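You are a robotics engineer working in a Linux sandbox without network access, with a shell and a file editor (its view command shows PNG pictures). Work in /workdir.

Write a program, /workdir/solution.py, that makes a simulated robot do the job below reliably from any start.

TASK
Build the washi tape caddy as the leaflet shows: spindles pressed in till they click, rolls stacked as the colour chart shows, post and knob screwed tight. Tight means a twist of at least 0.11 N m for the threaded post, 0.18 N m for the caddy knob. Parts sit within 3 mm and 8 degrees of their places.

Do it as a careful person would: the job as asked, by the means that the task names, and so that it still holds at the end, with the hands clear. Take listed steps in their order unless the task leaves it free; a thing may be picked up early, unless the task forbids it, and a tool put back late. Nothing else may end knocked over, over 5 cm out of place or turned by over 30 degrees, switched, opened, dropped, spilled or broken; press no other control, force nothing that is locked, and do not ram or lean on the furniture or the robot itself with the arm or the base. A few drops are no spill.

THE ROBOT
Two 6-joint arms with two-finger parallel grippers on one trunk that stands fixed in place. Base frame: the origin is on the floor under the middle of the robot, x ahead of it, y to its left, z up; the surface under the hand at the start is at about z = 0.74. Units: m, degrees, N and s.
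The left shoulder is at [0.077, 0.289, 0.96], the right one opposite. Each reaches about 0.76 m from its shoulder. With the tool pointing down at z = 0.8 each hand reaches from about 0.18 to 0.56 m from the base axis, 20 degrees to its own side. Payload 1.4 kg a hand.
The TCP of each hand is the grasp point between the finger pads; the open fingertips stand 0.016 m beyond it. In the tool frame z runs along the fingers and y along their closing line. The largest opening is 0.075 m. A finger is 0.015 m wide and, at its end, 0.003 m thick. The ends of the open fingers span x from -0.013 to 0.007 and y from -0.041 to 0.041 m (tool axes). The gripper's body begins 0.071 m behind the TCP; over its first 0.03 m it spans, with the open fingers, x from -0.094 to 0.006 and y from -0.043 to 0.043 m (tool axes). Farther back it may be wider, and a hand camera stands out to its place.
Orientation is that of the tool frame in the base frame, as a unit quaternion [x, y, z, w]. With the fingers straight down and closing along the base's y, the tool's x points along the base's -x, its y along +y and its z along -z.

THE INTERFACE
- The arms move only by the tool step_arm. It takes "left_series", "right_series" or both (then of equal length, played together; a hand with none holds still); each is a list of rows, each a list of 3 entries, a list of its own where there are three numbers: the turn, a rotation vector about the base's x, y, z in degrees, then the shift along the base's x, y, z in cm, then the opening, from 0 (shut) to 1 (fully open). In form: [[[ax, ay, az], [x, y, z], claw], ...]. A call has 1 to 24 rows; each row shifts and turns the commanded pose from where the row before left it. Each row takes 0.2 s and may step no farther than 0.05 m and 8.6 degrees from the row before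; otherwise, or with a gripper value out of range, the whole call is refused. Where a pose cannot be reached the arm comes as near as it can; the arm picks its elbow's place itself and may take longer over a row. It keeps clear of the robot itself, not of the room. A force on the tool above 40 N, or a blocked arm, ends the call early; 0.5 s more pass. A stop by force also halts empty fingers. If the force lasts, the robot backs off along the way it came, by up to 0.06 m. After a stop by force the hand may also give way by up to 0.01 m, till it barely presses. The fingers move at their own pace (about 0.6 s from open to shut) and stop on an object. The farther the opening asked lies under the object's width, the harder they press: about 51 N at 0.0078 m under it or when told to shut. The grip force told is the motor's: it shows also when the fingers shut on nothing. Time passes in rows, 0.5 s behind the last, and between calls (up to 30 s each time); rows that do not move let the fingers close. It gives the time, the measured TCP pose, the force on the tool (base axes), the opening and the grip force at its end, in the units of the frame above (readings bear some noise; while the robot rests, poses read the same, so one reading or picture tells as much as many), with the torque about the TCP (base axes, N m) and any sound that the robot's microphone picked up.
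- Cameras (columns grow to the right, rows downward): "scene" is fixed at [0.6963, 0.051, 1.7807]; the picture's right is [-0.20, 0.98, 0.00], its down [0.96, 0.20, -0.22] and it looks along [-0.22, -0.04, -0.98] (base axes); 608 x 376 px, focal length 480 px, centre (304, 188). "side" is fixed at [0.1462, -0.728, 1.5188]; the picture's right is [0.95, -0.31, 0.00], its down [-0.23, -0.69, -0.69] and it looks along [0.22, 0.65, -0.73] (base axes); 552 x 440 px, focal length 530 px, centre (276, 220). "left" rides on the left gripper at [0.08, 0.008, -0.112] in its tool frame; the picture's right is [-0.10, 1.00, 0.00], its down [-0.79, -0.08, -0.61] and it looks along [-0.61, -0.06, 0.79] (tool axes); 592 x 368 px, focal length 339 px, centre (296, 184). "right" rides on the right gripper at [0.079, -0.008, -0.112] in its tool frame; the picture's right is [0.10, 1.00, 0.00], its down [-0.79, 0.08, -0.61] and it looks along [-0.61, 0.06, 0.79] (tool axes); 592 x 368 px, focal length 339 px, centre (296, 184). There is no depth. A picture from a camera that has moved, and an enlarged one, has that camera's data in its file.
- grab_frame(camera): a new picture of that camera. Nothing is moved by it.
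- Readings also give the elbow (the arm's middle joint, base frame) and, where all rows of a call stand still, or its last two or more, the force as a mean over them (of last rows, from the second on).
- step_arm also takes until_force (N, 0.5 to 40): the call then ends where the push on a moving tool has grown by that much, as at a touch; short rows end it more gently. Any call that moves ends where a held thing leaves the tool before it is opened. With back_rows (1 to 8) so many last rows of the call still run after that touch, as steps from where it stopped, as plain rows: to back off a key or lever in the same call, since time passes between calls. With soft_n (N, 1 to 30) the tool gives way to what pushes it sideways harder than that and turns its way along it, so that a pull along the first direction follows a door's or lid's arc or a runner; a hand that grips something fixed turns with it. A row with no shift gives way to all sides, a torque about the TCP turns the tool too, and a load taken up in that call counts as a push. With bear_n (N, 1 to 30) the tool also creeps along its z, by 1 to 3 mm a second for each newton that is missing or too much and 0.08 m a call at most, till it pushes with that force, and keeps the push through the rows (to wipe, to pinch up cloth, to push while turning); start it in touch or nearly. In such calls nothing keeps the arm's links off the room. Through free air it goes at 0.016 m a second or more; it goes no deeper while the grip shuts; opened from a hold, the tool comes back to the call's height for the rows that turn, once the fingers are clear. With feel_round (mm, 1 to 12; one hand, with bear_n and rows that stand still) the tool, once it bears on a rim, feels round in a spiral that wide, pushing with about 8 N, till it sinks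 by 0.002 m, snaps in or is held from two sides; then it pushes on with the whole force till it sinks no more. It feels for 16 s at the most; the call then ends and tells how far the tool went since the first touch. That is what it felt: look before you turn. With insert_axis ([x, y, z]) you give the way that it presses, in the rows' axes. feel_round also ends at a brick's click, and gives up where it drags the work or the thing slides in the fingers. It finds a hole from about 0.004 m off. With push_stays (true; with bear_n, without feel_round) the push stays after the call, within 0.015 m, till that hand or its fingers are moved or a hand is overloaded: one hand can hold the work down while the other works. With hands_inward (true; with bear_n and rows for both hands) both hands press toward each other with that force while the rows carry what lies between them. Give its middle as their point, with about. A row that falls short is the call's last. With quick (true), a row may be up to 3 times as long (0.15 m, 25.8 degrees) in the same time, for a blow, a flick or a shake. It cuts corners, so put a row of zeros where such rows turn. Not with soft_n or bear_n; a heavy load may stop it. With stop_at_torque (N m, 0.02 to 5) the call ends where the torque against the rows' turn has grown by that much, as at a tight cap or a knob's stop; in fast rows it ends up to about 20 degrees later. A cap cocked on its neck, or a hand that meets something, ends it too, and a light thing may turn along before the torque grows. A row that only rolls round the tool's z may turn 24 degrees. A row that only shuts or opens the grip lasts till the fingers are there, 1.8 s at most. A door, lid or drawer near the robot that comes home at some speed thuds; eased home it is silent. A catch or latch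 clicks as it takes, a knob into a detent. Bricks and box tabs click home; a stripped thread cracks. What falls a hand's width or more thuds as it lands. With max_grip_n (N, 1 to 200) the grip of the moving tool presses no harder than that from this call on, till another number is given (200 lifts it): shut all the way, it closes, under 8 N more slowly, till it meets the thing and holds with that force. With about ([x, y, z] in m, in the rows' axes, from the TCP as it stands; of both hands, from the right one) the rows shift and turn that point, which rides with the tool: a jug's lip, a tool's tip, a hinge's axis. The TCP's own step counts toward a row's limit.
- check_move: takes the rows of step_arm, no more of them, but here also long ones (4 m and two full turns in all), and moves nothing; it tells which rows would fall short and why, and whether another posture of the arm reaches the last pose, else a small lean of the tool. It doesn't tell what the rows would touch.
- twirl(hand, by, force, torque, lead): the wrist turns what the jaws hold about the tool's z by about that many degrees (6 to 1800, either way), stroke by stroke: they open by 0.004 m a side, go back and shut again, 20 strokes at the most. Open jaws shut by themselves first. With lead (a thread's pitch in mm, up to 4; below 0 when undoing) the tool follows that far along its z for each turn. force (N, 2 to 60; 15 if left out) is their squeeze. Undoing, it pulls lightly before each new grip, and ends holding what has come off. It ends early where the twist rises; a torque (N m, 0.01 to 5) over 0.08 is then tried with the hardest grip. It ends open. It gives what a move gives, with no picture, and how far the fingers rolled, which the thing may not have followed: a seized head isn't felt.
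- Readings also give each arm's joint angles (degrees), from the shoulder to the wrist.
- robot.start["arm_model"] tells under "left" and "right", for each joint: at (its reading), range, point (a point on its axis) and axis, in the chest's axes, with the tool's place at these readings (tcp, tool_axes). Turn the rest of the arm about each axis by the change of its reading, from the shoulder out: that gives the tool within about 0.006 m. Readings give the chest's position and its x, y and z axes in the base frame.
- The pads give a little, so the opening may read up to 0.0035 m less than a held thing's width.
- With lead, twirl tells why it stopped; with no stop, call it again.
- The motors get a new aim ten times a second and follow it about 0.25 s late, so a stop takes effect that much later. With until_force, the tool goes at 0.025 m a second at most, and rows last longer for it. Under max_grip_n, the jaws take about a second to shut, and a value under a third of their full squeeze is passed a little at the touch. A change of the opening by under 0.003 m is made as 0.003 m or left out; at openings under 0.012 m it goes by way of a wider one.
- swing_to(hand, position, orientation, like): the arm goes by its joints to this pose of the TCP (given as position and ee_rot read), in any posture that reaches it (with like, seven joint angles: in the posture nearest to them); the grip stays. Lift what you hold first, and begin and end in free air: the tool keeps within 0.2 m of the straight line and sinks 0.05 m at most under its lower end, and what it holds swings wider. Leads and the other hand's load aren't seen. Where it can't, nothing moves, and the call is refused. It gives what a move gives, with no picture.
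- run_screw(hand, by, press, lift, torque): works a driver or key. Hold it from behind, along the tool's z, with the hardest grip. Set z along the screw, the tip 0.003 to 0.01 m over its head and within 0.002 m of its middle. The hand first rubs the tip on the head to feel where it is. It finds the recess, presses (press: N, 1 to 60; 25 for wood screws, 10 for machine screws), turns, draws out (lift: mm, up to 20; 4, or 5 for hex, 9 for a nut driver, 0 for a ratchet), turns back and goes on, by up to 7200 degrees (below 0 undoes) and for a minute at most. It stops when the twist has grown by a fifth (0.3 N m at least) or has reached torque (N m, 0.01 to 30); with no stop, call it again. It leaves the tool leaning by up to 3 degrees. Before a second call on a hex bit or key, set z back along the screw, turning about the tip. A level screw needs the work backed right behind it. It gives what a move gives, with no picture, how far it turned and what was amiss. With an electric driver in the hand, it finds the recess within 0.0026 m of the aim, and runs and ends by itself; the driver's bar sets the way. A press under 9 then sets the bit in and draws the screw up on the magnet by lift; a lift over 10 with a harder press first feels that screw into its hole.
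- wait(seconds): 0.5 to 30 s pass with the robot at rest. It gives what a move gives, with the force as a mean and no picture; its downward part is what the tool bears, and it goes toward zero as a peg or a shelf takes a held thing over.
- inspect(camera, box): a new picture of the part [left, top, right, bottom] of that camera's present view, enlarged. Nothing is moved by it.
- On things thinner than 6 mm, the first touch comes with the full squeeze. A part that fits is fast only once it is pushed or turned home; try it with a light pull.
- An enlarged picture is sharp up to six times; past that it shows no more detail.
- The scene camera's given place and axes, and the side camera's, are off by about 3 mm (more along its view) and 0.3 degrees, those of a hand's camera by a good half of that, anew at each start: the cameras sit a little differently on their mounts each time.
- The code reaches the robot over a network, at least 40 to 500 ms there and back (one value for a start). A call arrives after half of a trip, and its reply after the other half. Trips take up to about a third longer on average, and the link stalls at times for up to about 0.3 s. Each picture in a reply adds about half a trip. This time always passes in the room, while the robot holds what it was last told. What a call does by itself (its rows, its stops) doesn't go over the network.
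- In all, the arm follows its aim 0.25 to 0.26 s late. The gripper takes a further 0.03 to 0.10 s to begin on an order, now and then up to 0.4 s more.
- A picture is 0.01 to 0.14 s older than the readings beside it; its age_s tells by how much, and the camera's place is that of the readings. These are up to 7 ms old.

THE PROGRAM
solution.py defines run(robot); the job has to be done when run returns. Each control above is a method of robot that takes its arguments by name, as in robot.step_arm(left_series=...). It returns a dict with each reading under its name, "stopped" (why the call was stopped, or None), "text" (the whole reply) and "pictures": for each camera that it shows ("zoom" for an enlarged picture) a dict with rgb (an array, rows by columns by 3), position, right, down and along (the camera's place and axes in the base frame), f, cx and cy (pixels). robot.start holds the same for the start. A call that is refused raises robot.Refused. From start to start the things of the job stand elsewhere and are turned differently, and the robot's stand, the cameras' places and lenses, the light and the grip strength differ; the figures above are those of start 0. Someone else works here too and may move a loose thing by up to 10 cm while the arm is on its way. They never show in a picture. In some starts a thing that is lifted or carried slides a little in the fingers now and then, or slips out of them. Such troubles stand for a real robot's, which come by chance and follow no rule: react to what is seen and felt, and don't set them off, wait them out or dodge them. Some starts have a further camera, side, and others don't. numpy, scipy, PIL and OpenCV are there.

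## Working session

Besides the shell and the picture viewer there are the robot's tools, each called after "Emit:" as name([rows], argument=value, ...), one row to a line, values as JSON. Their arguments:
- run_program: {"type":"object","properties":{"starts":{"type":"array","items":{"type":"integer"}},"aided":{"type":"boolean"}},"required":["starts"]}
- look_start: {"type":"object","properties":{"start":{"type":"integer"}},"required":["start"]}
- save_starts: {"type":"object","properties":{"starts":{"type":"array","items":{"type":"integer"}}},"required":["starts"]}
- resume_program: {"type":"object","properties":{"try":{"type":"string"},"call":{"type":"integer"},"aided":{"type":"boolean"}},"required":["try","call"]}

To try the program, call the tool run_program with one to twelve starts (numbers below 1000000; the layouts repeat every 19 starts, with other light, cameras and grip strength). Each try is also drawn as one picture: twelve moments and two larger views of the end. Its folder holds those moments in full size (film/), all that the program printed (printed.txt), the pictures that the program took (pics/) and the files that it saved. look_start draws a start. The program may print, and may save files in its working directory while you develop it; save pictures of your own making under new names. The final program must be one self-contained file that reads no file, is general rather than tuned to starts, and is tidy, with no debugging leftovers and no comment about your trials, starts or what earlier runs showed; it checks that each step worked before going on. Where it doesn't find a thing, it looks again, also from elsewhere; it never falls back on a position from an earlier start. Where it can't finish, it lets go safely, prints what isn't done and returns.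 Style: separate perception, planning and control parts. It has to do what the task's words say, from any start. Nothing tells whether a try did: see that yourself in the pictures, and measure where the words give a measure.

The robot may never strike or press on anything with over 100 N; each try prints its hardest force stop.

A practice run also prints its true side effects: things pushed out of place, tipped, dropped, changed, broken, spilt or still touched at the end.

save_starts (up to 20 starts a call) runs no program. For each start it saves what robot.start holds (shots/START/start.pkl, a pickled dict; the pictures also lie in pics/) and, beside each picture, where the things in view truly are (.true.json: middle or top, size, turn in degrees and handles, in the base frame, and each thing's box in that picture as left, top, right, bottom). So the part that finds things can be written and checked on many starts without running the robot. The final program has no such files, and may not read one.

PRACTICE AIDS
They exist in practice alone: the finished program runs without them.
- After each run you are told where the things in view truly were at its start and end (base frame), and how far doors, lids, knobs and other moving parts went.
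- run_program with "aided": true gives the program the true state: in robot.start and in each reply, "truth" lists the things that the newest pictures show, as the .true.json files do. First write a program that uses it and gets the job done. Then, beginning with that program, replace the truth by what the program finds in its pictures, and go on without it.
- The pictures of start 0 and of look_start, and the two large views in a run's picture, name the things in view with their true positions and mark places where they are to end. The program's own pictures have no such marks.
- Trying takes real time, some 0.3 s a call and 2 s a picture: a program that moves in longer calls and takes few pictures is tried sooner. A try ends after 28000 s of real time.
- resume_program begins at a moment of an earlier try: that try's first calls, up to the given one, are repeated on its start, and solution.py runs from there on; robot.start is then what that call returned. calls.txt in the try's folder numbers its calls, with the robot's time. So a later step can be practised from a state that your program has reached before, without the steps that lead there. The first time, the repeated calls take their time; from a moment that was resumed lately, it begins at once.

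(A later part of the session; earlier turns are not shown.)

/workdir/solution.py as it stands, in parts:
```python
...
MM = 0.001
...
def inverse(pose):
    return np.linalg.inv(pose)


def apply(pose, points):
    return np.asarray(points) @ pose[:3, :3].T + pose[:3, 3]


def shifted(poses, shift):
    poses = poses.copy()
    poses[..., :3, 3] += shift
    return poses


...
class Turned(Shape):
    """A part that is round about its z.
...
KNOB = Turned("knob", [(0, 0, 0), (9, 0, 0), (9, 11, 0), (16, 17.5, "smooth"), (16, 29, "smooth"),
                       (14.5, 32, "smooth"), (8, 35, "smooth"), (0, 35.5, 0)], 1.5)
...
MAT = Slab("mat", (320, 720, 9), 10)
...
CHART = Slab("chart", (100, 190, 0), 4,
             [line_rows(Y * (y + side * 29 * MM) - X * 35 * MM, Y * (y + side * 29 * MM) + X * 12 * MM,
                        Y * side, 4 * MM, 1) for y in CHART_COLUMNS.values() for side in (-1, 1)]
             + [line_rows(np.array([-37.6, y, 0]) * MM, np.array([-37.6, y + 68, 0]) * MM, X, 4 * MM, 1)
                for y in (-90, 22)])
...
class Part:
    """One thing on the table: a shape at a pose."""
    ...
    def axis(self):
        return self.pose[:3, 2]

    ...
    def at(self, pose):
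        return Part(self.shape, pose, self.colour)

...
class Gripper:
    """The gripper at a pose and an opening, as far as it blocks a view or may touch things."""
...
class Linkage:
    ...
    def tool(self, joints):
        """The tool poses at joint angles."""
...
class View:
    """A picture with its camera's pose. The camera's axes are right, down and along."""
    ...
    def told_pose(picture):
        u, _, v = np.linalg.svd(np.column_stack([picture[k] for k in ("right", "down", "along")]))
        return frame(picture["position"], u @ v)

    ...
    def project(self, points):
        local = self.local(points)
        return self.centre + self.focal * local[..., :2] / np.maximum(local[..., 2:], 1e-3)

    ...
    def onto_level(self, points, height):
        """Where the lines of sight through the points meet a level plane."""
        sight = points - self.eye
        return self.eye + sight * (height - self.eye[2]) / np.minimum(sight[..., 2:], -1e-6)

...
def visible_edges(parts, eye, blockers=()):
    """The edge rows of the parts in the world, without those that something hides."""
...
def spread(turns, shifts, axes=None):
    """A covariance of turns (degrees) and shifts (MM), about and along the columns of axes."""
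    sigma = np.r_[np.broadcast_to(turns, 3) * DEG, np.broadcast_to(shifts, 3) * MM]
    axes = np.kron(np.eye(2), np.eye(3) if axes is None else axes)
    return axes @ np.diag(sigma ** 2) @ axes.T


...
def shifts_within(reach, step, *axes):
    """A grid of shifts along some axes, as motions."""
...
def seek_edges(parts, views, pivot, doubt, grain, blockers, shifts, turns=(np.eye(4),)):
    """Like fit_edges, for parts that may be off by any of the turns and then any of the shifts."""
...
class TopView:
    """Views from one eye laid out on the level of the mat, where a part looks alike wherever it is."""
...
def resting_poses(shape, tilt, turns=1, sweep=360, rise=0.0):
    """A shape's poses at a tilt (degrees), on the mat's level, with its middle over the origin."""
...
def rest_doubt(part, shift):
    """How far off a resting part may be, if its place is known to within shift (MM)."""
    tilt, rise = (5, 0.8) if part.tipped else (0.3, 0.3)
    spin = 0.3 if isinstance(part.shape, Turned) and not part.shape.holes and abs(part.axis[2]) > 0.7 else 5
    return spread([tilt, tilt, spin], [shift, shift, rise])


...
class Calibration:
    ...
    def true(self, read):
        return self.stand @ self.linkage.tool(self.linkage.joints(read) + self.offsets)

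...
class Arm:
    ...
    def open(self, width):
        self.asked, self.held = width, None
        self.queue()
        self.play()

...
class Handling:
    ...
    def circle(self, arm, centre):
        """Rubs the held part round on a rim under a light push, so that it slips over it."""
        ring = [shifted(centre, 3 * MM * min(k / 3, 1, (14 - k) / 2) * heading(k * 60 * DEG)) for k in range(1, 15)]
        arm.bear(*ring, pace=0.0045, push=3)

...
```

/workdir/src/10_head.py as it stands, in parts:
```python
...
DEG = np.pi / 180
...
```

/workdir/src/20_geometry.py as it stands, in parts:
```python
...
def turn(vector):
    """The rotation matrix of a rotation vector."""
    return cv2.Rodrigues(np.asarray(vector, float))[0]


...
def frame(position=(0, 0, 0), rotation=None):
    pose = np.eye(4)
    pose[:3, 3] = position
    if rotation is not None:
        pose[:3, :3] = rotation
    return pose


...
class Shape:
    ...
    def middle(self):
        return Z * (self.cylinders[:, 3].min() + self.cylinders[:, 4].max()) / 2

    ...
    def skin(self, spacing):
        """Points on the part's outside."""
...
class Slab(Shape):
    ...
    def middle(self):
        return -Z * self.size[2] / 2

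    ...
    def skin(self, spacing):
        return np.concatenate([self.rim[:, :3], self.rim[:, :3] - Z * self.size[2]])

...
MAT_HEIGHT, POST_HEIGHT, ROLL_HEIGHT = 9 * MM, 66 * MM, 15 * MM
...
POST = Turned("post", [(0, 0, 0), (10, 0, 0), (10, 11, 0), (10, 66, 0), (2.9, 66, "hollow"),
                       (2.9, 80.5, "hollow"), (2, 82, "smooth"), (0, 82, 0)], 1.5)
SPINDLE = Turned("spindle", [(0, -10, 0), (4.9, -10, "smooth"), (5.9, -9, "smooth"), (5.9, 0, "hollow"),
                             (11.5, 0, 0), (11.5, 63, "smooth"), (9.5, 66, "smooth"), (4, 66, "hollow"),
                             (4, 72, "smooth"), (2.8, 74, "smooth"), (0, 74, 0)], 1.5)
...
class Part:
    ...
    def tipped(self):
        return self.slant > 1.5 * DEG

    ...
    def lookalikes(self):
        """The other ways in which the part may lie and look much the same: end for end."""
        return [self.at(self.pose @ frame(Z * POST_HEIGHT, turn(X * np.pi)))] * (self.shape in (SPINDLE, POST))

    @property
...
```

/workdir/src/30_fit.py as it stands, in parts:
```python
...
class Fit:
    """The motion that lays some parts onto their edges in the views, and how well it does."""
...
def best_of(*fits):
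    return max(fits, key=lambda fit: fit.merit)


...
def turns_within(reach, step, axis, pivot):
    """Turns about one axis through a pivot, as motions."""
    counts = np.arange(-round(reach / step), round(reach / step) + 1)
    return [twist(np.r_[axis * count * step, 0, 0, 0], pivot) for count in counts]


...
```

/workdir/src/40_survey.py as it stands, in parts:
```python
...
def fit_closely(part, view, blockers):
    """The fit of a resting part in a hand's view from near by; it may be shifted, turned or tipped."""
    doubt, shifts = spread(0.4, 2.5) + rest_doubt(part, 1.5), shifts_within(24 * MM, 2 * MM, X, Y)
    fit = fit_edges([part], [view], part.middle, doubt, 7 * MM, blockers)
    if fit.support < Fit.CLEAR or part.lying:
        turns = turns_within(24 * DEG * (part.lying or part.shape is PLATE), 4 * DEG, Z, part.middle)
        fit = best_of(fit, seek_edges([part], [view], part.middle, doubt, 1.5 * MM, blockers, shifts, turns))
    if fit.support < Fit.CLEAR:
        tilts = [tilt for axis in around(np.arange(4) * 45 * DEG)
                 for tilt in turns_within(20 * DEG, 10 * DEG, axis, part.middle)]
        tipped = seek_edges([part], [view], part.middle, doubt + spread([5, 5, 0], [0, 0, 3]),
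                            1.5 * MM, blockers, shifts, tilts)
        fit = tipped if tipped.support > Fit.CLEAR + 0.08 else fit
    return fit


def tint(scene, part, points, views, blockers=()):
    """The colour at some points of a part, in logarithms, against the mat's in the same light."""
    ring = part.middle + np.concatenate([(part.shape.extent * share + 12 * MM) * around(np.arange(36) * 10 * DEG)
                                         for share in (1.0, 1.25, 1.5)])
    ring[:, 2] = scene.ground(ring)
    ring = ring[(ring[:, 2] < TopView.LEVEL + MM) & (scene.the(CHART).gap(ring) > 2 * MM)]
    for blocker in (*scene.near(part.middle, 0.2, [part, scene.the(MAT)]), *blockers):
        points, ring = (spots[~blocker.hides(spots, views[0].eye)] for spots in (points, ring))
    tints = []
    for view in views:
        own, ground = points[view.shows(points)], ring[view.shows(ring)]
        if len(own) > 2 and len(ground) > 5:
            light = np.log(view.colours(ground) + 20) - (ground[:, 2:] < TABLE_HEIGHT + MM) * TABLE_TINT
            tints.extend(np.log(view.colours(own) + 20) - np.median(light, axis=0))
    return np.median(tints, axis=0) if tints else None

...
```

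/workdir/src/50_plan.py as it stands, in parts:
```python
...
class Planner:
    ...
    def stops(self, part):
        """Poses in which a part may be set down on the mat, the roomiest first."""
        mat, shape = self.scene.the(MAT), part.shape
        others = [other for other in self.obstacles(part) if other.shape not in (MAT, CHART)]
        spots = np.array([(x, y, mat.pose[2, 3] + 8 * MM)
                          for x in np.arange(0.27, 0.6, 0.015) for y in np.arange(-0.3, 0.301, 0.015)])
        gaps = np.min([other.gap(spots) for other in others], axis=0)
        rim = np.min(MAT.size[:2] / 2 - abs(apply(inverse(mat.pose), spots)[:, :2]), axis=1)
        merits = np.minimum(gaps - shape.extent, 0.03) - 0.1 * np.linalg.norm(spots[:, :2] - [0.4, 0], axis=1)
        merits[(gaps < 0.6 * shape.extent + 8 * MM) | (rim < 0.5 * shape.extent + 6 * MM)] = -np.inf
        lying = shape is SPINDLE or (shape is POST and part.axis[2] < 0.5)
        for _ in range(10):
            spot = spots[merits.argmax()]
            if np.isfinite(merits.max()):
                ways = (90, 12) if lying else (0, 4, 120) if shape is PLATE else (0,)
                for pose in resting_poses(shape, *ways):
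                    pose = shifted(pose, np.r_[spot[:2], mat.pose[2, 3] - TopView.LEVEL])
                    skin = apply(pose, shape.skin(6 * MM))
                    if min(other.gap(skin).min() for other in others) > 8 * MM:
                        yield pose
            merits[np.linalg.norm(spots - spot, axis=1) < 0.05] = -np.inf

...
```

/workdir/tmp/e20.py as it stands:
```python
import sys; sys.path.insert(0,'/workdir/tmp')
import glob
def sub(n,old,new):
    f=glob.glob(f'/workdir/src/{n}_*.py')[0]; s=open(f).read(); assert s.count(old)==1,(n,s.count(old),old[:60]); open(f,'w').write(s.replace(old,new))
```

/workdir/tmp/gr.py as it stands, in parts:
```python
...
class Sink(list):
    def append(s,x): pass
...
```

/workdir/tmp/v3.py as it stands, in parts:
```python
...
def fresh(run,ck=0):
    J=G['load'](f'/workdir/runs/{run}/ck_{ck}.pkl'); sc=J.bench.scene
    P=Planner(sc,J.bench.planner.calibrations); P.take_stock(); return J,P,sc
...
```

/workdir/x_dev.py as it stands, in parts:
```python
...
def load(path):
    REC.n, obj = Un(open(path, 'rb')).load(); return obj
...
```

View /workdir/tmp/o.png

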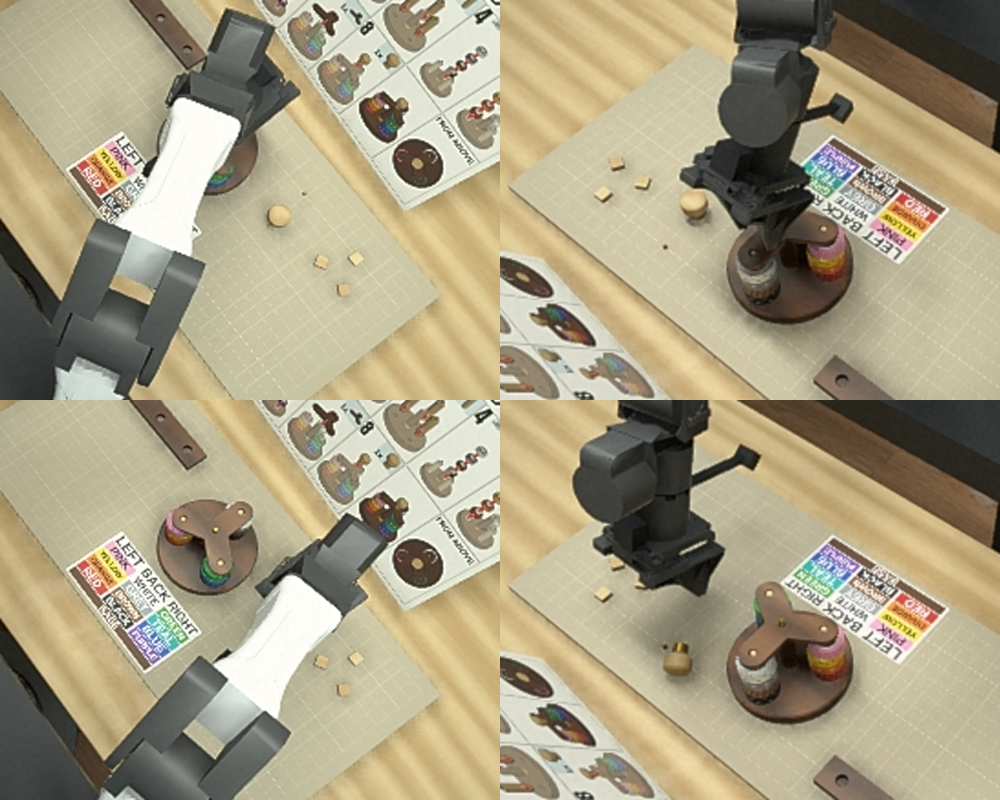

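```bash
cd /workdir; cat x_8.py x_3.py; sed -n 128,215p src/20_geometry.py; sed -n 345,368p src/20_geometry.py; ./build.sh x_3.py
```

```text
class Finished(BaseException): pass
_recover = Job.recover
def recover(J, step):
    if LOG.getvalue().count('MISHAP') > 22: raise Finished
    import sys; _recover(J, step)
Job.recover = recover
_note = note
def note(*words):
    if words[0] == 'MISHAP' and not isinstance(words[1], Mishap): words += ('EXCEPTION', traceback.format_exc()[-700:])
    _note(*words)
def experiment(robot):
    try: _run(robot)
    except Finished: print('aborted')
    finally: print('t', robot.log[-1][2].get('time'), 'exceptions', LOG.getvalue().count('EXCEPTION'))
# drops put in on purpose: the claw opens for some rows while a part is lifted or carried
_fetch, _play, _present = Handling.fetch, Arm.play, Handling.present
DROP = {'plan': None, 'armed': None}
def fetch(H, step):
    if DROP['plan'] is None:
        rng = np.random.default_rng(int(abs(H.bench.link.robot.start['left_position'][1]) * 1e4)); DROP['rng'] = rng
        names = ['post', rng.choice(['back', 'left', 'right']) + ' spindle', *[c + ' roll' for c in rng.choice(['black', 'grey', 'red', 'yellow', 'blue', 'green'], 2, replace=False)], 'plate', 'knob']
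        DROP['plan'] = {n: ('lift' if rng.random() < 0.55 else 'travel') for n in names if rng.random() < 0.8}
        DROP['plan'].setdefault('knob', 'lift'); print('drops', DROP['plan'])
    DROP['armed'] = DROP['plan'].pop(step.name, None); DROP['seen'] = 0
    try: return _fetch(H, step)
    except BaseException:
        if DROP['armed']: DROP['plan'][step.name] = DROP['armed']
        raise
def play(arm, **options):
    if DROP['armed'] and arm.held and len(arm.rows) > 2:
        DROP['seen'] += 1
        if DROP['seen'] == {'lift': 1, 'travel': 2}[DROP['armed']]:
            k = max(1, int(len(arm.rows) * (DROP['rng'].uniform(0.5, 0.9) if DROP['armed'] == 'lift' else DROP['rng'].uniform(0.15, 0.5))))
            claw = min(1.0, (arm.opening + 0.012) / 0.075)
            arm.rows = arm.rows[:k] + [[r[0], r[1], claw] for r in arm.rows[k:k + 2]] + [[[0, 0, 0], [0, 0, 0], c] for c in (claw, claw, 0, 0, 0, 0, 0)]
            note('DROP', arm.held.name, DROP['armed'], k); DROP['armed'] = None
            _play(arm); arm.wanted = arm.aim = arm.joints
            return 'the held thing left the tool'
    return _play(arm, **options)
Handling.fetch, Arm.play = fetch, play
class Finished(BaseException): pass
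_recover = Job.recover
def recover(J, step):
    if LOG.getvalue().count('MISHAP') > 11: raise Finished
    import sys; _recover(J, step)
Job.recover = recover
_note = note
def note(*words):
    if words[0] == 'MISHAP' and not isinstance(words[1], Mishap): words += ('EXCEPTION', traceback.format_exc()[-700:])
    _note(*words)
def experiment(robot):
    try: _run(robot)
    except Finished: print('aborted')
    finally: print('t', robot.log[-1][2].get('time'), 'exceptions', LOG.getvalue().count('EXCEPTION'))
        """Points on the part's outside."""
        rings = []
        for x, y, radius, bottom, top in self.cylinders:
            count = 4 * int(np.ceil(np.pi * radius / spacing / 2))
            ring = radius * around(np.arange(count) * 2 * np.pi / count)
            rings += [ring + [x, y, z] for z in np.linspace(bottom, top, 2 + int((top - bottom) / spacing))]
        return np.concatenate(rings)

    def hides(self, points, eye):
        """Which points lie behind this part for an eye; all in the part's frame."""
        x, y, radius, bottom, top = self.cylinders.T[:, :, None]
        slack = 0.4 * MM
        ray = eye - points
        px, py = points[:, 0] - x, points[:, 1] - y
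        a = ray[:, 0] ** 2 + ray[:, 1] ** 2 + 1e-12
        b = px * ray[:, 0] + py * ray[:, 1]
        square = b * b - a * (px * px + py * py - (radius - slack) ** 2)
        root = np.sqrt(np.maximum(square, 0))
        rise = np.where(abs(ray[:, 2]) < 1e-9, 1e-9, ray[:, 2])
        low, high = (bottom + slack - points[:, 2]) / rise, (top - slack - points[:, 2]) / rise
        enter = np.maximum(np.maximum((-b - root) / a, np.minimum(low, high)), 0)
        leave = np.minimum(np.minimum((-b + root) / a, np.maximum(low, high)), 1)
        return ((square > 0) & (enter < leave)).any(0)

    def gap(self, points):
        """The distance of points from the part, below zero inside it."""
        x, y, radius, bottom, top = self.cylinders.T[:, :, None]
        out = np.hypot(points[:, 0] - x, points[:, 1] - y) - radius
        over = np.maximum(bottom - points[:, 2], points[:, 2] - top)
        inside = np.minimum(np.maximum(out, over), 0)
        return (np.hypot(np.maximum(out, 0), np.maximum(over, 0)) + inside).min(0)


class Turned(Shape):
    """A part that is round about its z.

    The profile lists (radius, height, mark) in MM, from the bottom outwards and upwards.
    A corner marked "smooth" or "hollow" shows only against the background or not at all;
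    a number marks a sharp one, and tells which side is brighter (0: either).
    """

    def __init__(self, name, profile, spacing, holes=()):
        self.name, self.spacing = name, spacing * MM
        self.corners = np.array([corner[:2] for corner in profile]) * MM
        self.marks = [corner[2] for corner in profile]
        slope = unit(np.diff(self.corners, axis=0))
        self.normals = np.c_[slope[:, 1], -slope[:, 0]]
        self.holes = [circle_rows(centre, radius, 1.2 * MM, 1) for centre, radius in holes]
        self.rings = [circle_rows(Z * height, radius, self.spacing * min(1, radius / (8 * MM)))
                      if radius > 0 else None for radius, height in self.corners]
        cylinders = []
        for (r0, z0), (r1, z1) in zip(self.corners, self.corners[1:]):
            if z1 > z0:
                cuts = np.linspace(0, 1, 2 + int(abs(r1 - r0) / (2.5 * MM)))
                radii, heights = r0 + cuts * (r1 - r0), z0 + cuts * (z1 - z0)
                for radius, low, high in zip(np.minimum(radii[1:], radii[:-1]), heights, heights[1:]):
                    if cylinders and cylinders[-1][2] == radius:
                        cylinders[-1][4] = high
                    else:
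                        cylinders.append([0, 0, radius, low, high])
        self.cylinders = np.array(cylinders)

    def edges(self, eye):
        rows = list(self.holes) if self.holes and eye[2] > 0 else []
        for k, (ring, mark) in enumerate(zip(self.rings, self.marks)):
            if ring is None or mark == "hollow":
                continue
            ring, sight = ring.copy(), eye - ring[:, :3]
            sides = [ring[:, 6:9] * normal[0] + Z * normal[1] for normal in self.normals[k - 1:k + 1]]
            below, above = ((side * sight).sum(1) > 0 for side in sides)
            if mark in (0, "smooth"):
                ring[:, 6:9] = sides[0] + sides[1]
            else:
                ring[:, 9] = mark
            rows.append(ring[below != above if mark == "smooth" else below | above])
        distance, towards = np.hypot(eye[0], eye[1]), bearing(eye)
        for (r0, z0), (r1, z1) in zip(self.corners, self.corners[1:]):
            if z1 - z0 > 1.4 * MM:
                cosine = (r0 + (r1 - r0) / (z1 - z0) * (eye[2] - z0)) / max(distance, 1e-9)
                if abs(cosine) < 1:
                    for side in (-1, 1):
                        radial = heading(towards + side * np.arccos(cosine))
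                        rows.append(line_rows(radial * r0 + Z * z0, radial * r1 + Z * z1, radial,
                                              min(self.spacing, 1.5 * MM)))
        return np.concatenate(rows)


class Star(Shape):
    @property
    def name(self):
        return f"{self.colour} {self.shape.name}" if self.colour else self.shape.name

    @property
    def middle(self):
        return apply(self.pose, self.shape.middle)

    @property
    def axis(self):
        return self.pose[:3, 2]

    @property
    def lying(self):
        return abs(self.axis[2]) < 0.5

    @property
    def slant(self):
        """How far the part is from standing or lying flat."""
        return abs(wrap(angle_between(self.axis, Z), np.pi / 2))

    @property
    def tipped(self):
        return self.slant > 1.5 * DEG
```

Emit:
run_program(starts=[105], aided=false)

```text
start 105: the program ran to its end; ended at 1285 s after 638 calls; force stops 0; side effects: none; picture: runs/039_start105/film.png
truly, at the start (base frame, m): black washi roll middle [0.402, 0.28, 0.756], turned -91.0 degrees; brown washi roll middle [0.433, -0.227, 0.756], turned -45.0 degrees; grey washi roll middle [0.367, -0.283, 0.756], turned 67.0 degrees; white washi roll middle [0.404, -0.38, 0.756], turned -11.0 degrees; red washi roll middle [0.251, -0.021, 0.747], turned 176.0 degrees; orange washi roll middle [0.311, 0.122, 0.756], turned 8.0 degrees; yellow washi roll middle [0.519, 0.25, 0.756], turned 88.0 degrees; pink washi roll middle [0.243, -0.348, 0.747], turned 57.0 degrees; purple washi roll middle [0.273, -0.099, 0.747], turned 137.0 degrees; blue washi roll middle [0.348, -0.443, 0.753], turned -100.0 degrees; teal washi roll middle [0.253, 0.221, 0.747], turned 111.0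 degrees; green washi roll middle [0.237, 0.082, 0.747], turned -34.0 degrees; three-armed plate middle [0.539, -0.32, 0.761], turned -90.0 degrees; threaded post middle [0.56, -0.205, 0.79], turned 90.0 degrees; spindle middle [0.342, 0.269, 0.76], turned 5.0 degrees; spindle middle [0.468, 0.076, 0.76], turned -17.0 degrees
truly, at the end (base frame, m): black washi roll middle [0.524, -0.06, 0.774], turned -40.0 degrees; brown washi roll middle [0.524, -0.059, 0.789], turned -2.0 degrees; grey washi roll middle [0.524, -0.061, 0.804], turned 129.0 degrees; white washi roll middle [0.524, -0.061, 0.819], turned 21.0 degrees; red washi roll middle [0.458, -0.024, 0.774], turned -104.0 degrees; orange washi roll middle [0.457, -0.022, 0.789], turned -9.0 degrees; yellow washi roll middle [0.457, -0.025, 0.804], turned 0.0 degrees; pink washi roll middle [0.456, -0.024, 0.819], turned 58.0 degrees; purple washi roll middle [0.46, -0.1, 0.774], turned 93.0 degrees; blue washi roll middle [0.458, -0.101, 0.789], turned 72.0 degrees; teal washi roll middle [0.458, -0.1, 0.804], turned 135.0 degrees; green washi roll middle [0.458, -0.101, 0.819], turned -22.0 degrees; three-armed plate middle [0.492, -0.061, 0.837], turned -89.0 degrees; threaded post middle [0.481, -0.061, 0.808], turned 112.0 degrees; spindle middle [0.526, -0.06, 0.799], turned -99.0 degrees; spindle middle [0.46, -0.101, 0.799], turned 163.0 degrees
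yellow roll: the yellow roll is not where it was
The caddy is built.
t 1284.9 exceptions 0
calls 638 cpu 279
```

```bash
cd /workdir; cp tmp/final_033.py solution.py; grep -n CKPT runs/039_start105/notes.txt | tail -3; cd tmp; python - <<'E'
from e20 import sub
sub('20','''KNOB = Turned("knob", [(0, 0, 0), (9, 0, 0), (9, 11, 0), (16, 17.5, "smooth"), (16, 29, "smooth"),''','''KNOB = Turned("knob", [(0, 0, 0), (3.3, 0, 1), (9, 0, 0), (9, 11, 0), (16, 17.5, "smooth"), (16, 29, "smooth"),''')
E
cat > kn.py <<'E'
from v3 import *
import json,glob
J,P,sc=fresh('039_start105',17)
def pic(n):
    f=glob.glob(f'/workdir/runs/033_start105/pics/{n}_*.png')[0]; d=json.load(open(f[:-3]+'json')); d['rgb']=cv2.imread(f)[...,::-1].copy(); return d
def hview(n,hand):
    p=pic(n); c=J.bench.arms[hand].calibration
    read=View.told_pose(p)@inverse(c.told_camera); tool=c.true(read)
    return View(p,tool@c.camera),Gripper(tool,0.044)
for p in J.bench.assembly: p.pose=shifted(p.pose,np.array([.008,-.008,0]))
CASES=[(533,'right',(630,175)),(562,'right',(172,95)),(581,'right',(588,72)),(691,'left',(945,72)),(693,'left',(1326,75)),(695,'left',(175,60)),(709,'left',(592,25)),(737,'left',(1000,62))]
if __name__=='__main__':
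  rows=[]
  for n,hand,px in CASES:
    v,g=hview(n,hand); px=np.array([px[0]%390,px[1]])*592/390
    far=apply(v.pose,np.r_[(px-v.centre)/v.focal,1]); head=v.onto_level(far,TopView.LEVEL+.016)
    blockers=[g]+[p for p in sc.parts if p.shape not in (MAT,CHART,KNOB)]
    out=[];row=[]
    for tilt,turns in ((0,1),(180,1),(90,24)):
        t=time.time(); res=[]
        for pose in resting_poses(KNOB,tilt,turns):
            h=apply(pose,Z*.023); k=Part(KNOB,shifted(pose,v.onto_level(head,h[2])-h))
            fit=seek_edges([k],[v],k.middle,spread(0.4,2.5)+rest_doubt(k,1.5),1.5*MM,blockers,shifts_within(12*MM,2*MM,X,Y))
            res.append((fit.merit,fit.support,k.at(fit.motion@k.pose)))
        res.sort(key=lambda r:-r[0]); best=[res[0]]+[r for r in res if r[2].axis@res[0][2].axis<0][:1]
        for m,s,k in best:
            out.append(f'{tilt}: m={m:.1f} s={s:.2f} ax={k.axis}')
            u=v.project(head); im=cv2.warpAffine(v.rgb,np.array([[1.,0,100-u[0]],[0,1,100-u[1]]]),(200,200))
            for w in v.project(visible_edges([k],v.eye,blockers)[:,:3])-u+100: cv2.circle(im,(int(w[0]),int(w[1])),1,(0,255,255),-1)
            row.append(im)
    print(n,' | '.join(out),f'{time.time()-t:.1f}s'); rows.append(np.hstack(row))
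  cv2.imwrite('o.png',np.hstack([np.vstack(rows[:4]),np.vstack(rows[4:])])[...,::-1])
E
python kn.py
```

```text
378:[477] CKPT 16 cpu 216.7
403:[501] CKPT 17 cpu 227.6
493:[634] CKPT 18 cpu 278.6
533 0: m=2.1 s=0.36 ax=[-0.   -0.01  1.  ] | 180: m=0.4 s=0.19 ax=[-0. -0. -1.] | 90: m=6.9 s=0.79 ax=[ 0.8   0.6  -0.02] | 90: m=4.5 s=0.75 ax=[-0.81 -0.59  0.  ] 2.6s
562 0: m=2.0 s=0.35 ax=[-0.   -0.01  1.  ] | 180: m=-0.5 s=0.11 ax=[-0.  0. -1.] | 90: m=7.1 s=0.69 ax=[ 0.81  0.59 -0.03] | 90: m=3.6 s=0.50 ax=[-0.8 -0.6  0. ] 1.2s
581 0: m=1.3 s=0.27 ax=[-0. -0.  1.] | 180: m=0.2 s=0.17 ax=[-0.  0. -1.] | 90: m=8.7 s=0.81 ax=[ 0.81  0.58 -0.06] | 90: m=6.1 s=0.80 ax=[-0.83 -0.56 -0.  ] 1.4s
691 0: m=1.7 s=0.33 ax=[0. 0. 1.] | 180: m=0.1 s=0.16 ax=[-0. -0. -1.] | 90: m=3.2 s=0.50 ax=[-0.6  0.8  0. ] | 90: m=3.2 s=0.41 ax=[ 0.64 -0.77 -0.  ] 1.6s
693 0: m=1.1 s=0.26 ax=[-0. -0.  1.] | 180: m=0.2 s=0.16 ax=[ 0. -0. -1.] | 90: m=4.6 s=0.69 ax=[-0.66  0.75  0.01] | 90: m=3.1 s=0.40 ax=[ 0.68 -0.73 -0.01] 1.5s
695 0: m=0.9 s=0.25 ax=[-0. -0.  1.] | 180: m=0.5 s=0.19 ax=[ 0. -0. -1.] | 90: m=4.6 s=0.71 ax=[-0.82  0.57  0.01] | 90: m=2.4 s=0.35 ax=[ 0.61 -0.79  0.  ] 1.8s
709 0: m=0.7 s=0.24 ax=[ 0. -0.  1.] | 180: m=7.2 s=0.72 ax=[ 0.    0.01 -1.  ] | 90: m=3.0 s=0.40 ax=[0.17 0.99 0.  ] | 90: m=2.6 s=0.41 ax=[ 0.06 -1.    0.01] 1.6s
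737 0: m=1.0 s=0.24 ax=[0. 0. 1.] | 180: m=7.2 s=0.70 ax=[ 0.  0. -1.] | 90: m=3.9 s=0.45 ax=[-1.    0.1   0.01] | 90: m=1.7 s=0.32 ax=[ 0.96 -0.29  0.  ] 1.5s
```

View /workdir/tmp/o.png

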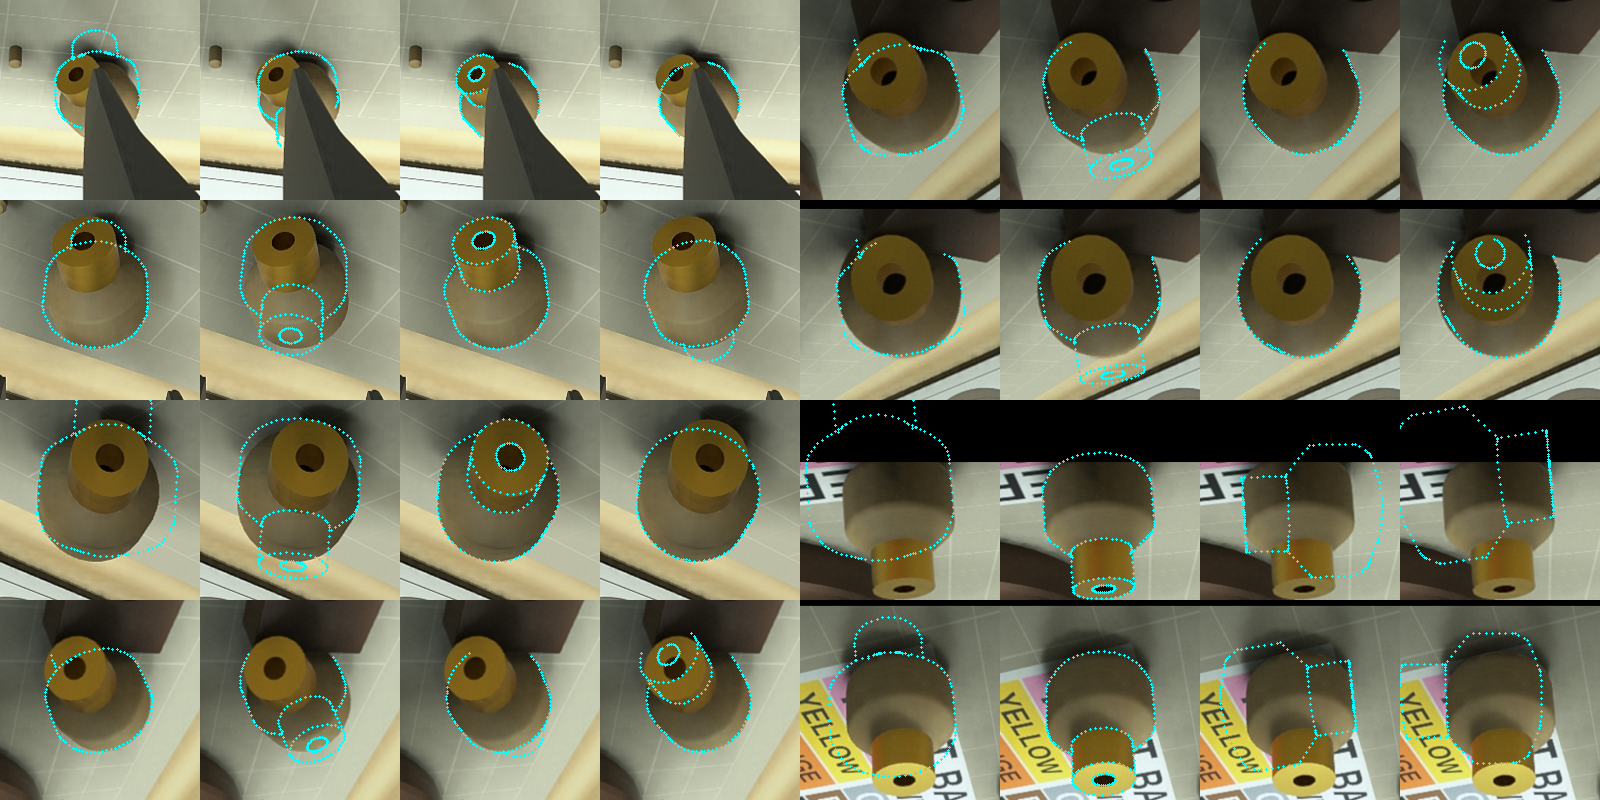

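```bash
cd /workdir/tmp; python - <<'E'
from e20 import sub
sub('20','''KNOB = Turned("knob", [(0, 0, 0), (3.3, 0, 1), (9, 0, 0), (9, 11, 0), (16, 17.5, "smooth"), (16, 29, "smooth"),
                       (14.5, 32, "smooth"), (8, 35, "smooth"), (0, 35.5, 0)], 1.5)''','''KNOB = Turned("knob", [(0, 0, 0), (3.3, 0, 1), (9, 0, 0), (9, 11, 0), (16, 17.5, "smooth"), (16, 29, "smooth"),
                       (14.5, 32, "smooth"), (8, 35, "smooth"), (0, 35.5, 0)], 1.5)''')
sub('20','''        return [self.at(self.pose @ frame(Z * POST_HEIGHT, turn(X * np.pi)))] * (self.shape in (SPINDLE, POST))
''','''        waist = {SPINDLE: POST_HEIGHT / 2, POST: POST_HEIGHT / 2, KNOB: 23.25 * MM}.get(self.shape)
        return [self.at(self.pose @ frame(Z * 2 * waist, turn(X * np.pi)))] if waist else []
''')
sub('40','''        fit = tipped if tipped.support > Fit.CLEAR + 0.08 else fit
    return fit
''','''        fit = tipped if tipped.support > Fit.CLEAR + 0.08 else fit
    if part.shape is KNOB and (fit.support < Fit.CLEAR or part.axis[2] < 0.9):
        tumbled = fit_tumbled(part, view, blockers)
        fit = tumbled if tumbled.support > 0.55 and tumbled.merit > 1.15 * fit.merit else fit
    return fit


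def fit_tumbled(part, view, blockers):
    """The fit of a stubby part in a hand's view, whichever way up it has come to rest near its place."""
    ground, fits = apply(part.pose, part.shape.skin(3 * MM))[:, 2].min(), []
    for tilt in (0, 70, 90, 110, 180):
        guess = part.at(resting_poses(part.shape, tilt, rise=ground - TopView.LEVEL)[0])
        guess.pose = shifted(guess.pose, view.onto_level(part.middle, guess.middle[2]) - guess.middle)
        turns = turns_within(np.pi * (0 < tilt < 180), 12 * DEG, Z, guess.middle)
        fits.append(seek_edges([guess], [view], guess.middle, spread(0.4, 2.5) + rest_doubt(guess, 1.5), 1.5 * MM,
                               blockers, shifts_within(24 * MM, 2 * MM, X, Y), turns))
        fits[-1].motion = fits[-1].motion @ guess.pose @ inverse(part.pose)
    return best_of(*fits)
''')
sub('50','''        lying = shape is SPINDLE or (shape is POST and part.axis[2] < 0.5)
''','''        lying = part.axis[2] < {SPINDLE: np.inf, POST: 0.5, KNOB: -0.5}.get(shape, -np.inf)
''')
E
cat > kn2.py <<'E'
from kn import *
rows=[]
for n,hand,px in CASES:
    v,g=hview(n,hand); px=np.array([px[0]%390,px[1]])*592/390
    far=apply(v.pose,np.r_[(px-v.centre)/v.focal,1]); head=v.onto_level(far,TopView.LEVEL+.016)
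    blockers=[g]+[p for p in sc.parts if p.shape not in (MAT,CHART,KNOB)]
    out=[];row=[]
    for pose in resting_poses(KNOB,0)+resting_poses(KNOB,90,3):
        t=time.time(); h=apply(pose,Z*.023); k=Part(KNOB,shifted(pose,v.onto_level(head,h[2])-h+[.006,-.005,0]))
        fit=fit_closely(k,v,blockers); k=k.at(fit.motion@k.pose)
        out.append(f'm={fit.merit:.1f} s={fit.support:.2f} ax={k.axis} z={k.middle[2]:.3f}')
        u=v.project(head); im=cv2.warpAffine(v.rgb,np.array([[1.,0,100-u[0]],[0,1,100-u[1]]]),(200,200))
        for w in v.project(visible_edges([k],v.eye,blockers)[:,:3])-u+100: cv2.circle(im,(int(w[0]),int(w[1])),1,(0,255,255),-1)
        row.append(im)
    print(n,' | '.join(out),f'{time.time()-t:.1f}s'); rows.append(np.hstack(row))
cv2.imwrite('o.png',np.hstack([np.vstack(rows[:4]),np.vstack(rows[4:])])[...,::-1])
E
python kn2.py; grep -h "pick knob" ../runs/0{18,21,29,32}_*/notes.txt | awk '{print $6}' | sort | tr '\n' ' '
```

```text
sup=0.67/122 sup=0.69/122 sup=0.69/122 sup=0.69/123 sup=0.71/123 sup=0.71/123 sup=0.72/111 sup=0.72/122 sup=0.72/123 sup=0.73/113 sup=0.73/122 sup=0.73/124 sup=0.73/124 sup=0.74/114 sup=0.74/121 sup=0.74/123 sup=0.74/124 sup=0.74/124 sup=0.74/126 sup=0.74/127 sup=0.75/119 sup=0.75/122 sup=0.76/121 sup=0.76/125 sup=0.76/67 sup=0.78/124 sup=0.79/125 sup=0.80/122 sup=0.80/81 sup=0.81/108 sup=0.82/104 sup=0.82/109 sup=0.84/101 sup=0.84/101 sup=0.84/103 sup=0.84/123 sup=0.85/97 sup=0.86/103 sup=0.86/104 sup=0.87/105 sup=0.89/102 sup=0.90/100 sup=0.91/103 sup=0.91/104 sup=0.92/104 sup=0.94/98 sup=0.95/97 sup=0.95/99 sup=0.97/95 Traceback (most recent call last):
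  File "/workdir/tmp/kn2.py", line 1, in <module>
    from kn import *
  File "/workdir/tmp/kn.py", line 3, in <module>
    J,P,sc=fresh('039_start105',17)
           ~~~~~^^^^^^^^^^^^^^^^^^^
  File "/workdir/tmp/v3.py", line 6, in fresh
    J=G['load'](f'/workdir/runs/{run}/ck_{ck}.pkl'); sc=J.bench.scene
  File "/workdir/x_dev.py", line 40, in load
    REC.n, obj = Un(open(path, 'rb')).load(); return obj
                 ~~~~~~~~~~~~~~~~~~~~~~~~~^^
AttributeError: Can't get attribute 'Refused' on <module '__main__' from '/workdir/tmp/kn2.py'>
```

View /workdir/tmp/o.png

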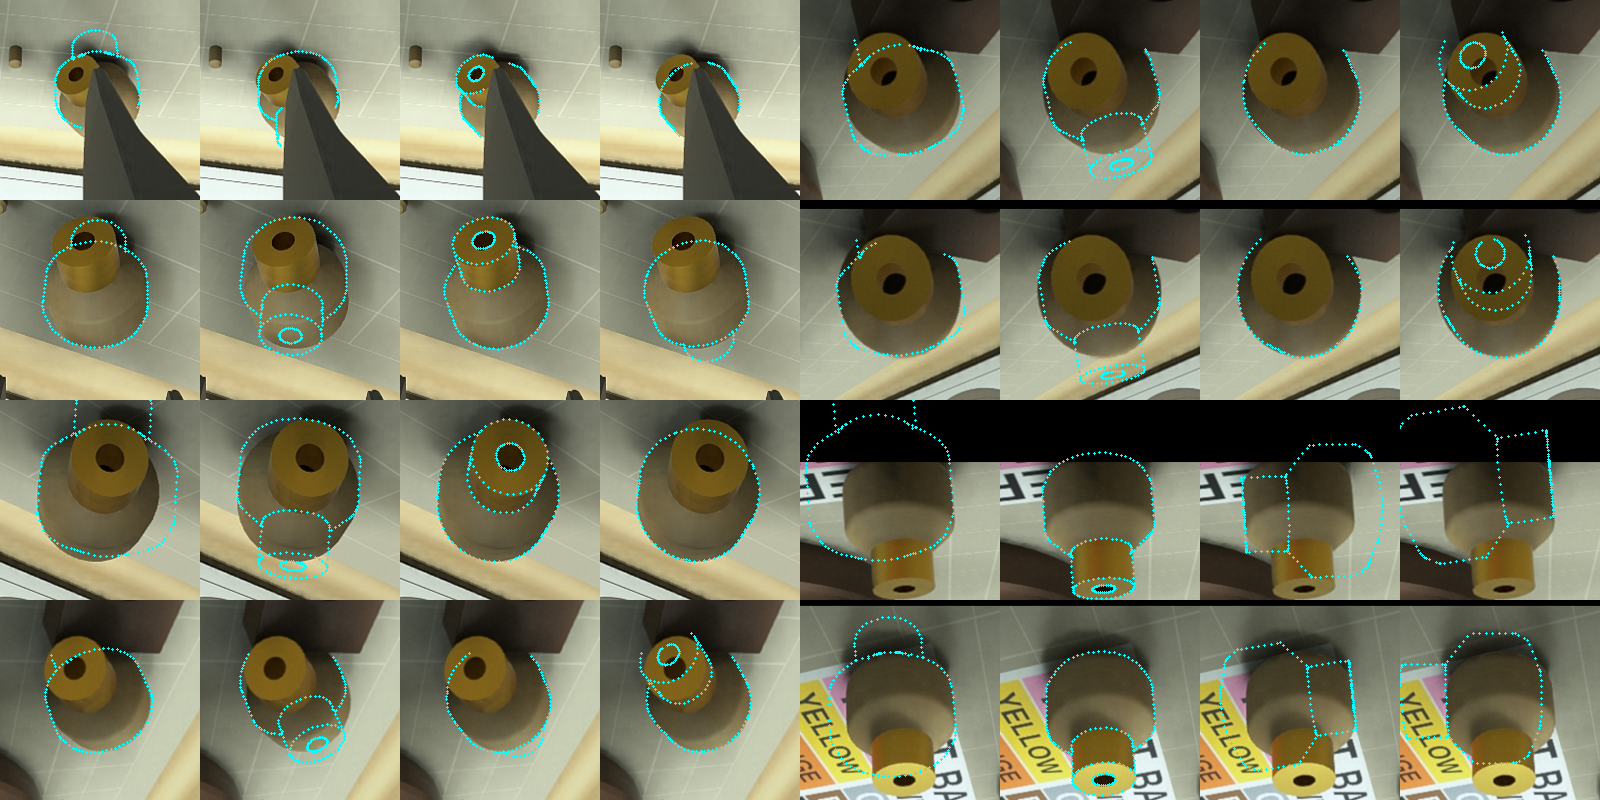

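```bash
cd /workdir/tmp; sed -i '1s/.*/from v3 import *\nfrom kn import */' kn2.py; python kn2.py
```

```text
533 m=7.0 s=0.80 ax=[ 0.8   0.59 -0.02] z=0.762 | m=6.9 s=0.79 ax=[ 0.8   0.59 -0.02] z=0.762 | m=6.9 s=0.79 ax=[ 0.8   0.59 -0.02] z=0.762 | m=7.1 s=0.81 ax=[ 0.8   0.6  -0.02] z=0.762 1.0s
562 m=9.4 s=0.86 ax=[ 0.81  0.58 -0.09] z=0.766 | m=9.1 s=0.84 ax=[ 0.81  0.58 -0.08] z=0.766 | m=9.4 s=0.86 ax=[ 0.81  0.58 -0.07] z=0.764 | m=9.3 s=0.85 ax=[ 0.81  0.58 -0.08] z=0.766 1.2s
581 m=8.7 s=0.81 ax=[ 0.81  0.58 -0.06] z=0.763 | m=8.7 s=0.81 ax=[ 0.81  0.58 -0.06] z=0.763 | m=8.8 s=0.82 ax=[ 0.81  0.58 -0.06] z=0.763 | m=8.6 s=0.80 ax=[ 0.81  0.58 -0.06] z=0.763 0.9s
691 m=7.9 s=0.76 ax=[ 0.62 -0.75 -0.23] z=0.768 | m=7.9 s=0.77 ax=[ 0.62 -0.76 -0.23] z=0.768 | m=7.9 s=0.76 ax=[ 0.62 -0.75 -0.23] z=0.768 | m=7.9 s=0.77 ax=[ 0.62 -0.76 -0.23] z=0.768 0.9s
693 m=8.5 s=0.80 ax=[ 0.62 -0.76 -0.22] z=0.768 | m=8.5 s=0.80 ax=[ 0.62 -0.76 -0.22] z=0.768 | m=8.4 s=0.79 ax=[ 0.62 -0.76 -0.22] z=0.768 | m=8.4 s=0.80 ax=[ 0.62 -0.75 -0.22] z=0.767 0.8s
695 m=8.1 s=0.78 ax=[ 0.61 -0.76 -0.22] z=0.767 | m=8.6 s=0.82 ax=[ 0.61 -0.76 -0.22] z=0.766 | m=8.6 s=0.82 ax=[ 0.61 -0.76 -0.22] z=0.766 | m=8.4 s=0.80 ax=[ 0.61 -0.76 -0.22] z=0.766 0.8s
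709 m=7.2 s=0.72 ax=[ 0.    0.01 -1.  ] z=0.764 | m=7.2 s=0.72 ax=[ 0.    0.01 -1.  ] z=0.764 | m=7.3 s=0.73 ax=[ 0.    0.01 -1.  ] z=0.764 | m=7.2 s=0.73 ax=[ 0.    0.01 -1.  ] z=0.764 1.1s
737 m=7.2 s=0.70 ax=[ 0.  0. -1.] z=0.763 | m=7.2 s=0.70 ax=[ 0.  0. -1.] z=0.763 | m=7.4 s=0.70 ax=[ 0.  0. -1.] z=0.763 | m=7.2 s=0.70 ax=[ 0.  0. -1.] z=0.763 1.4s
```

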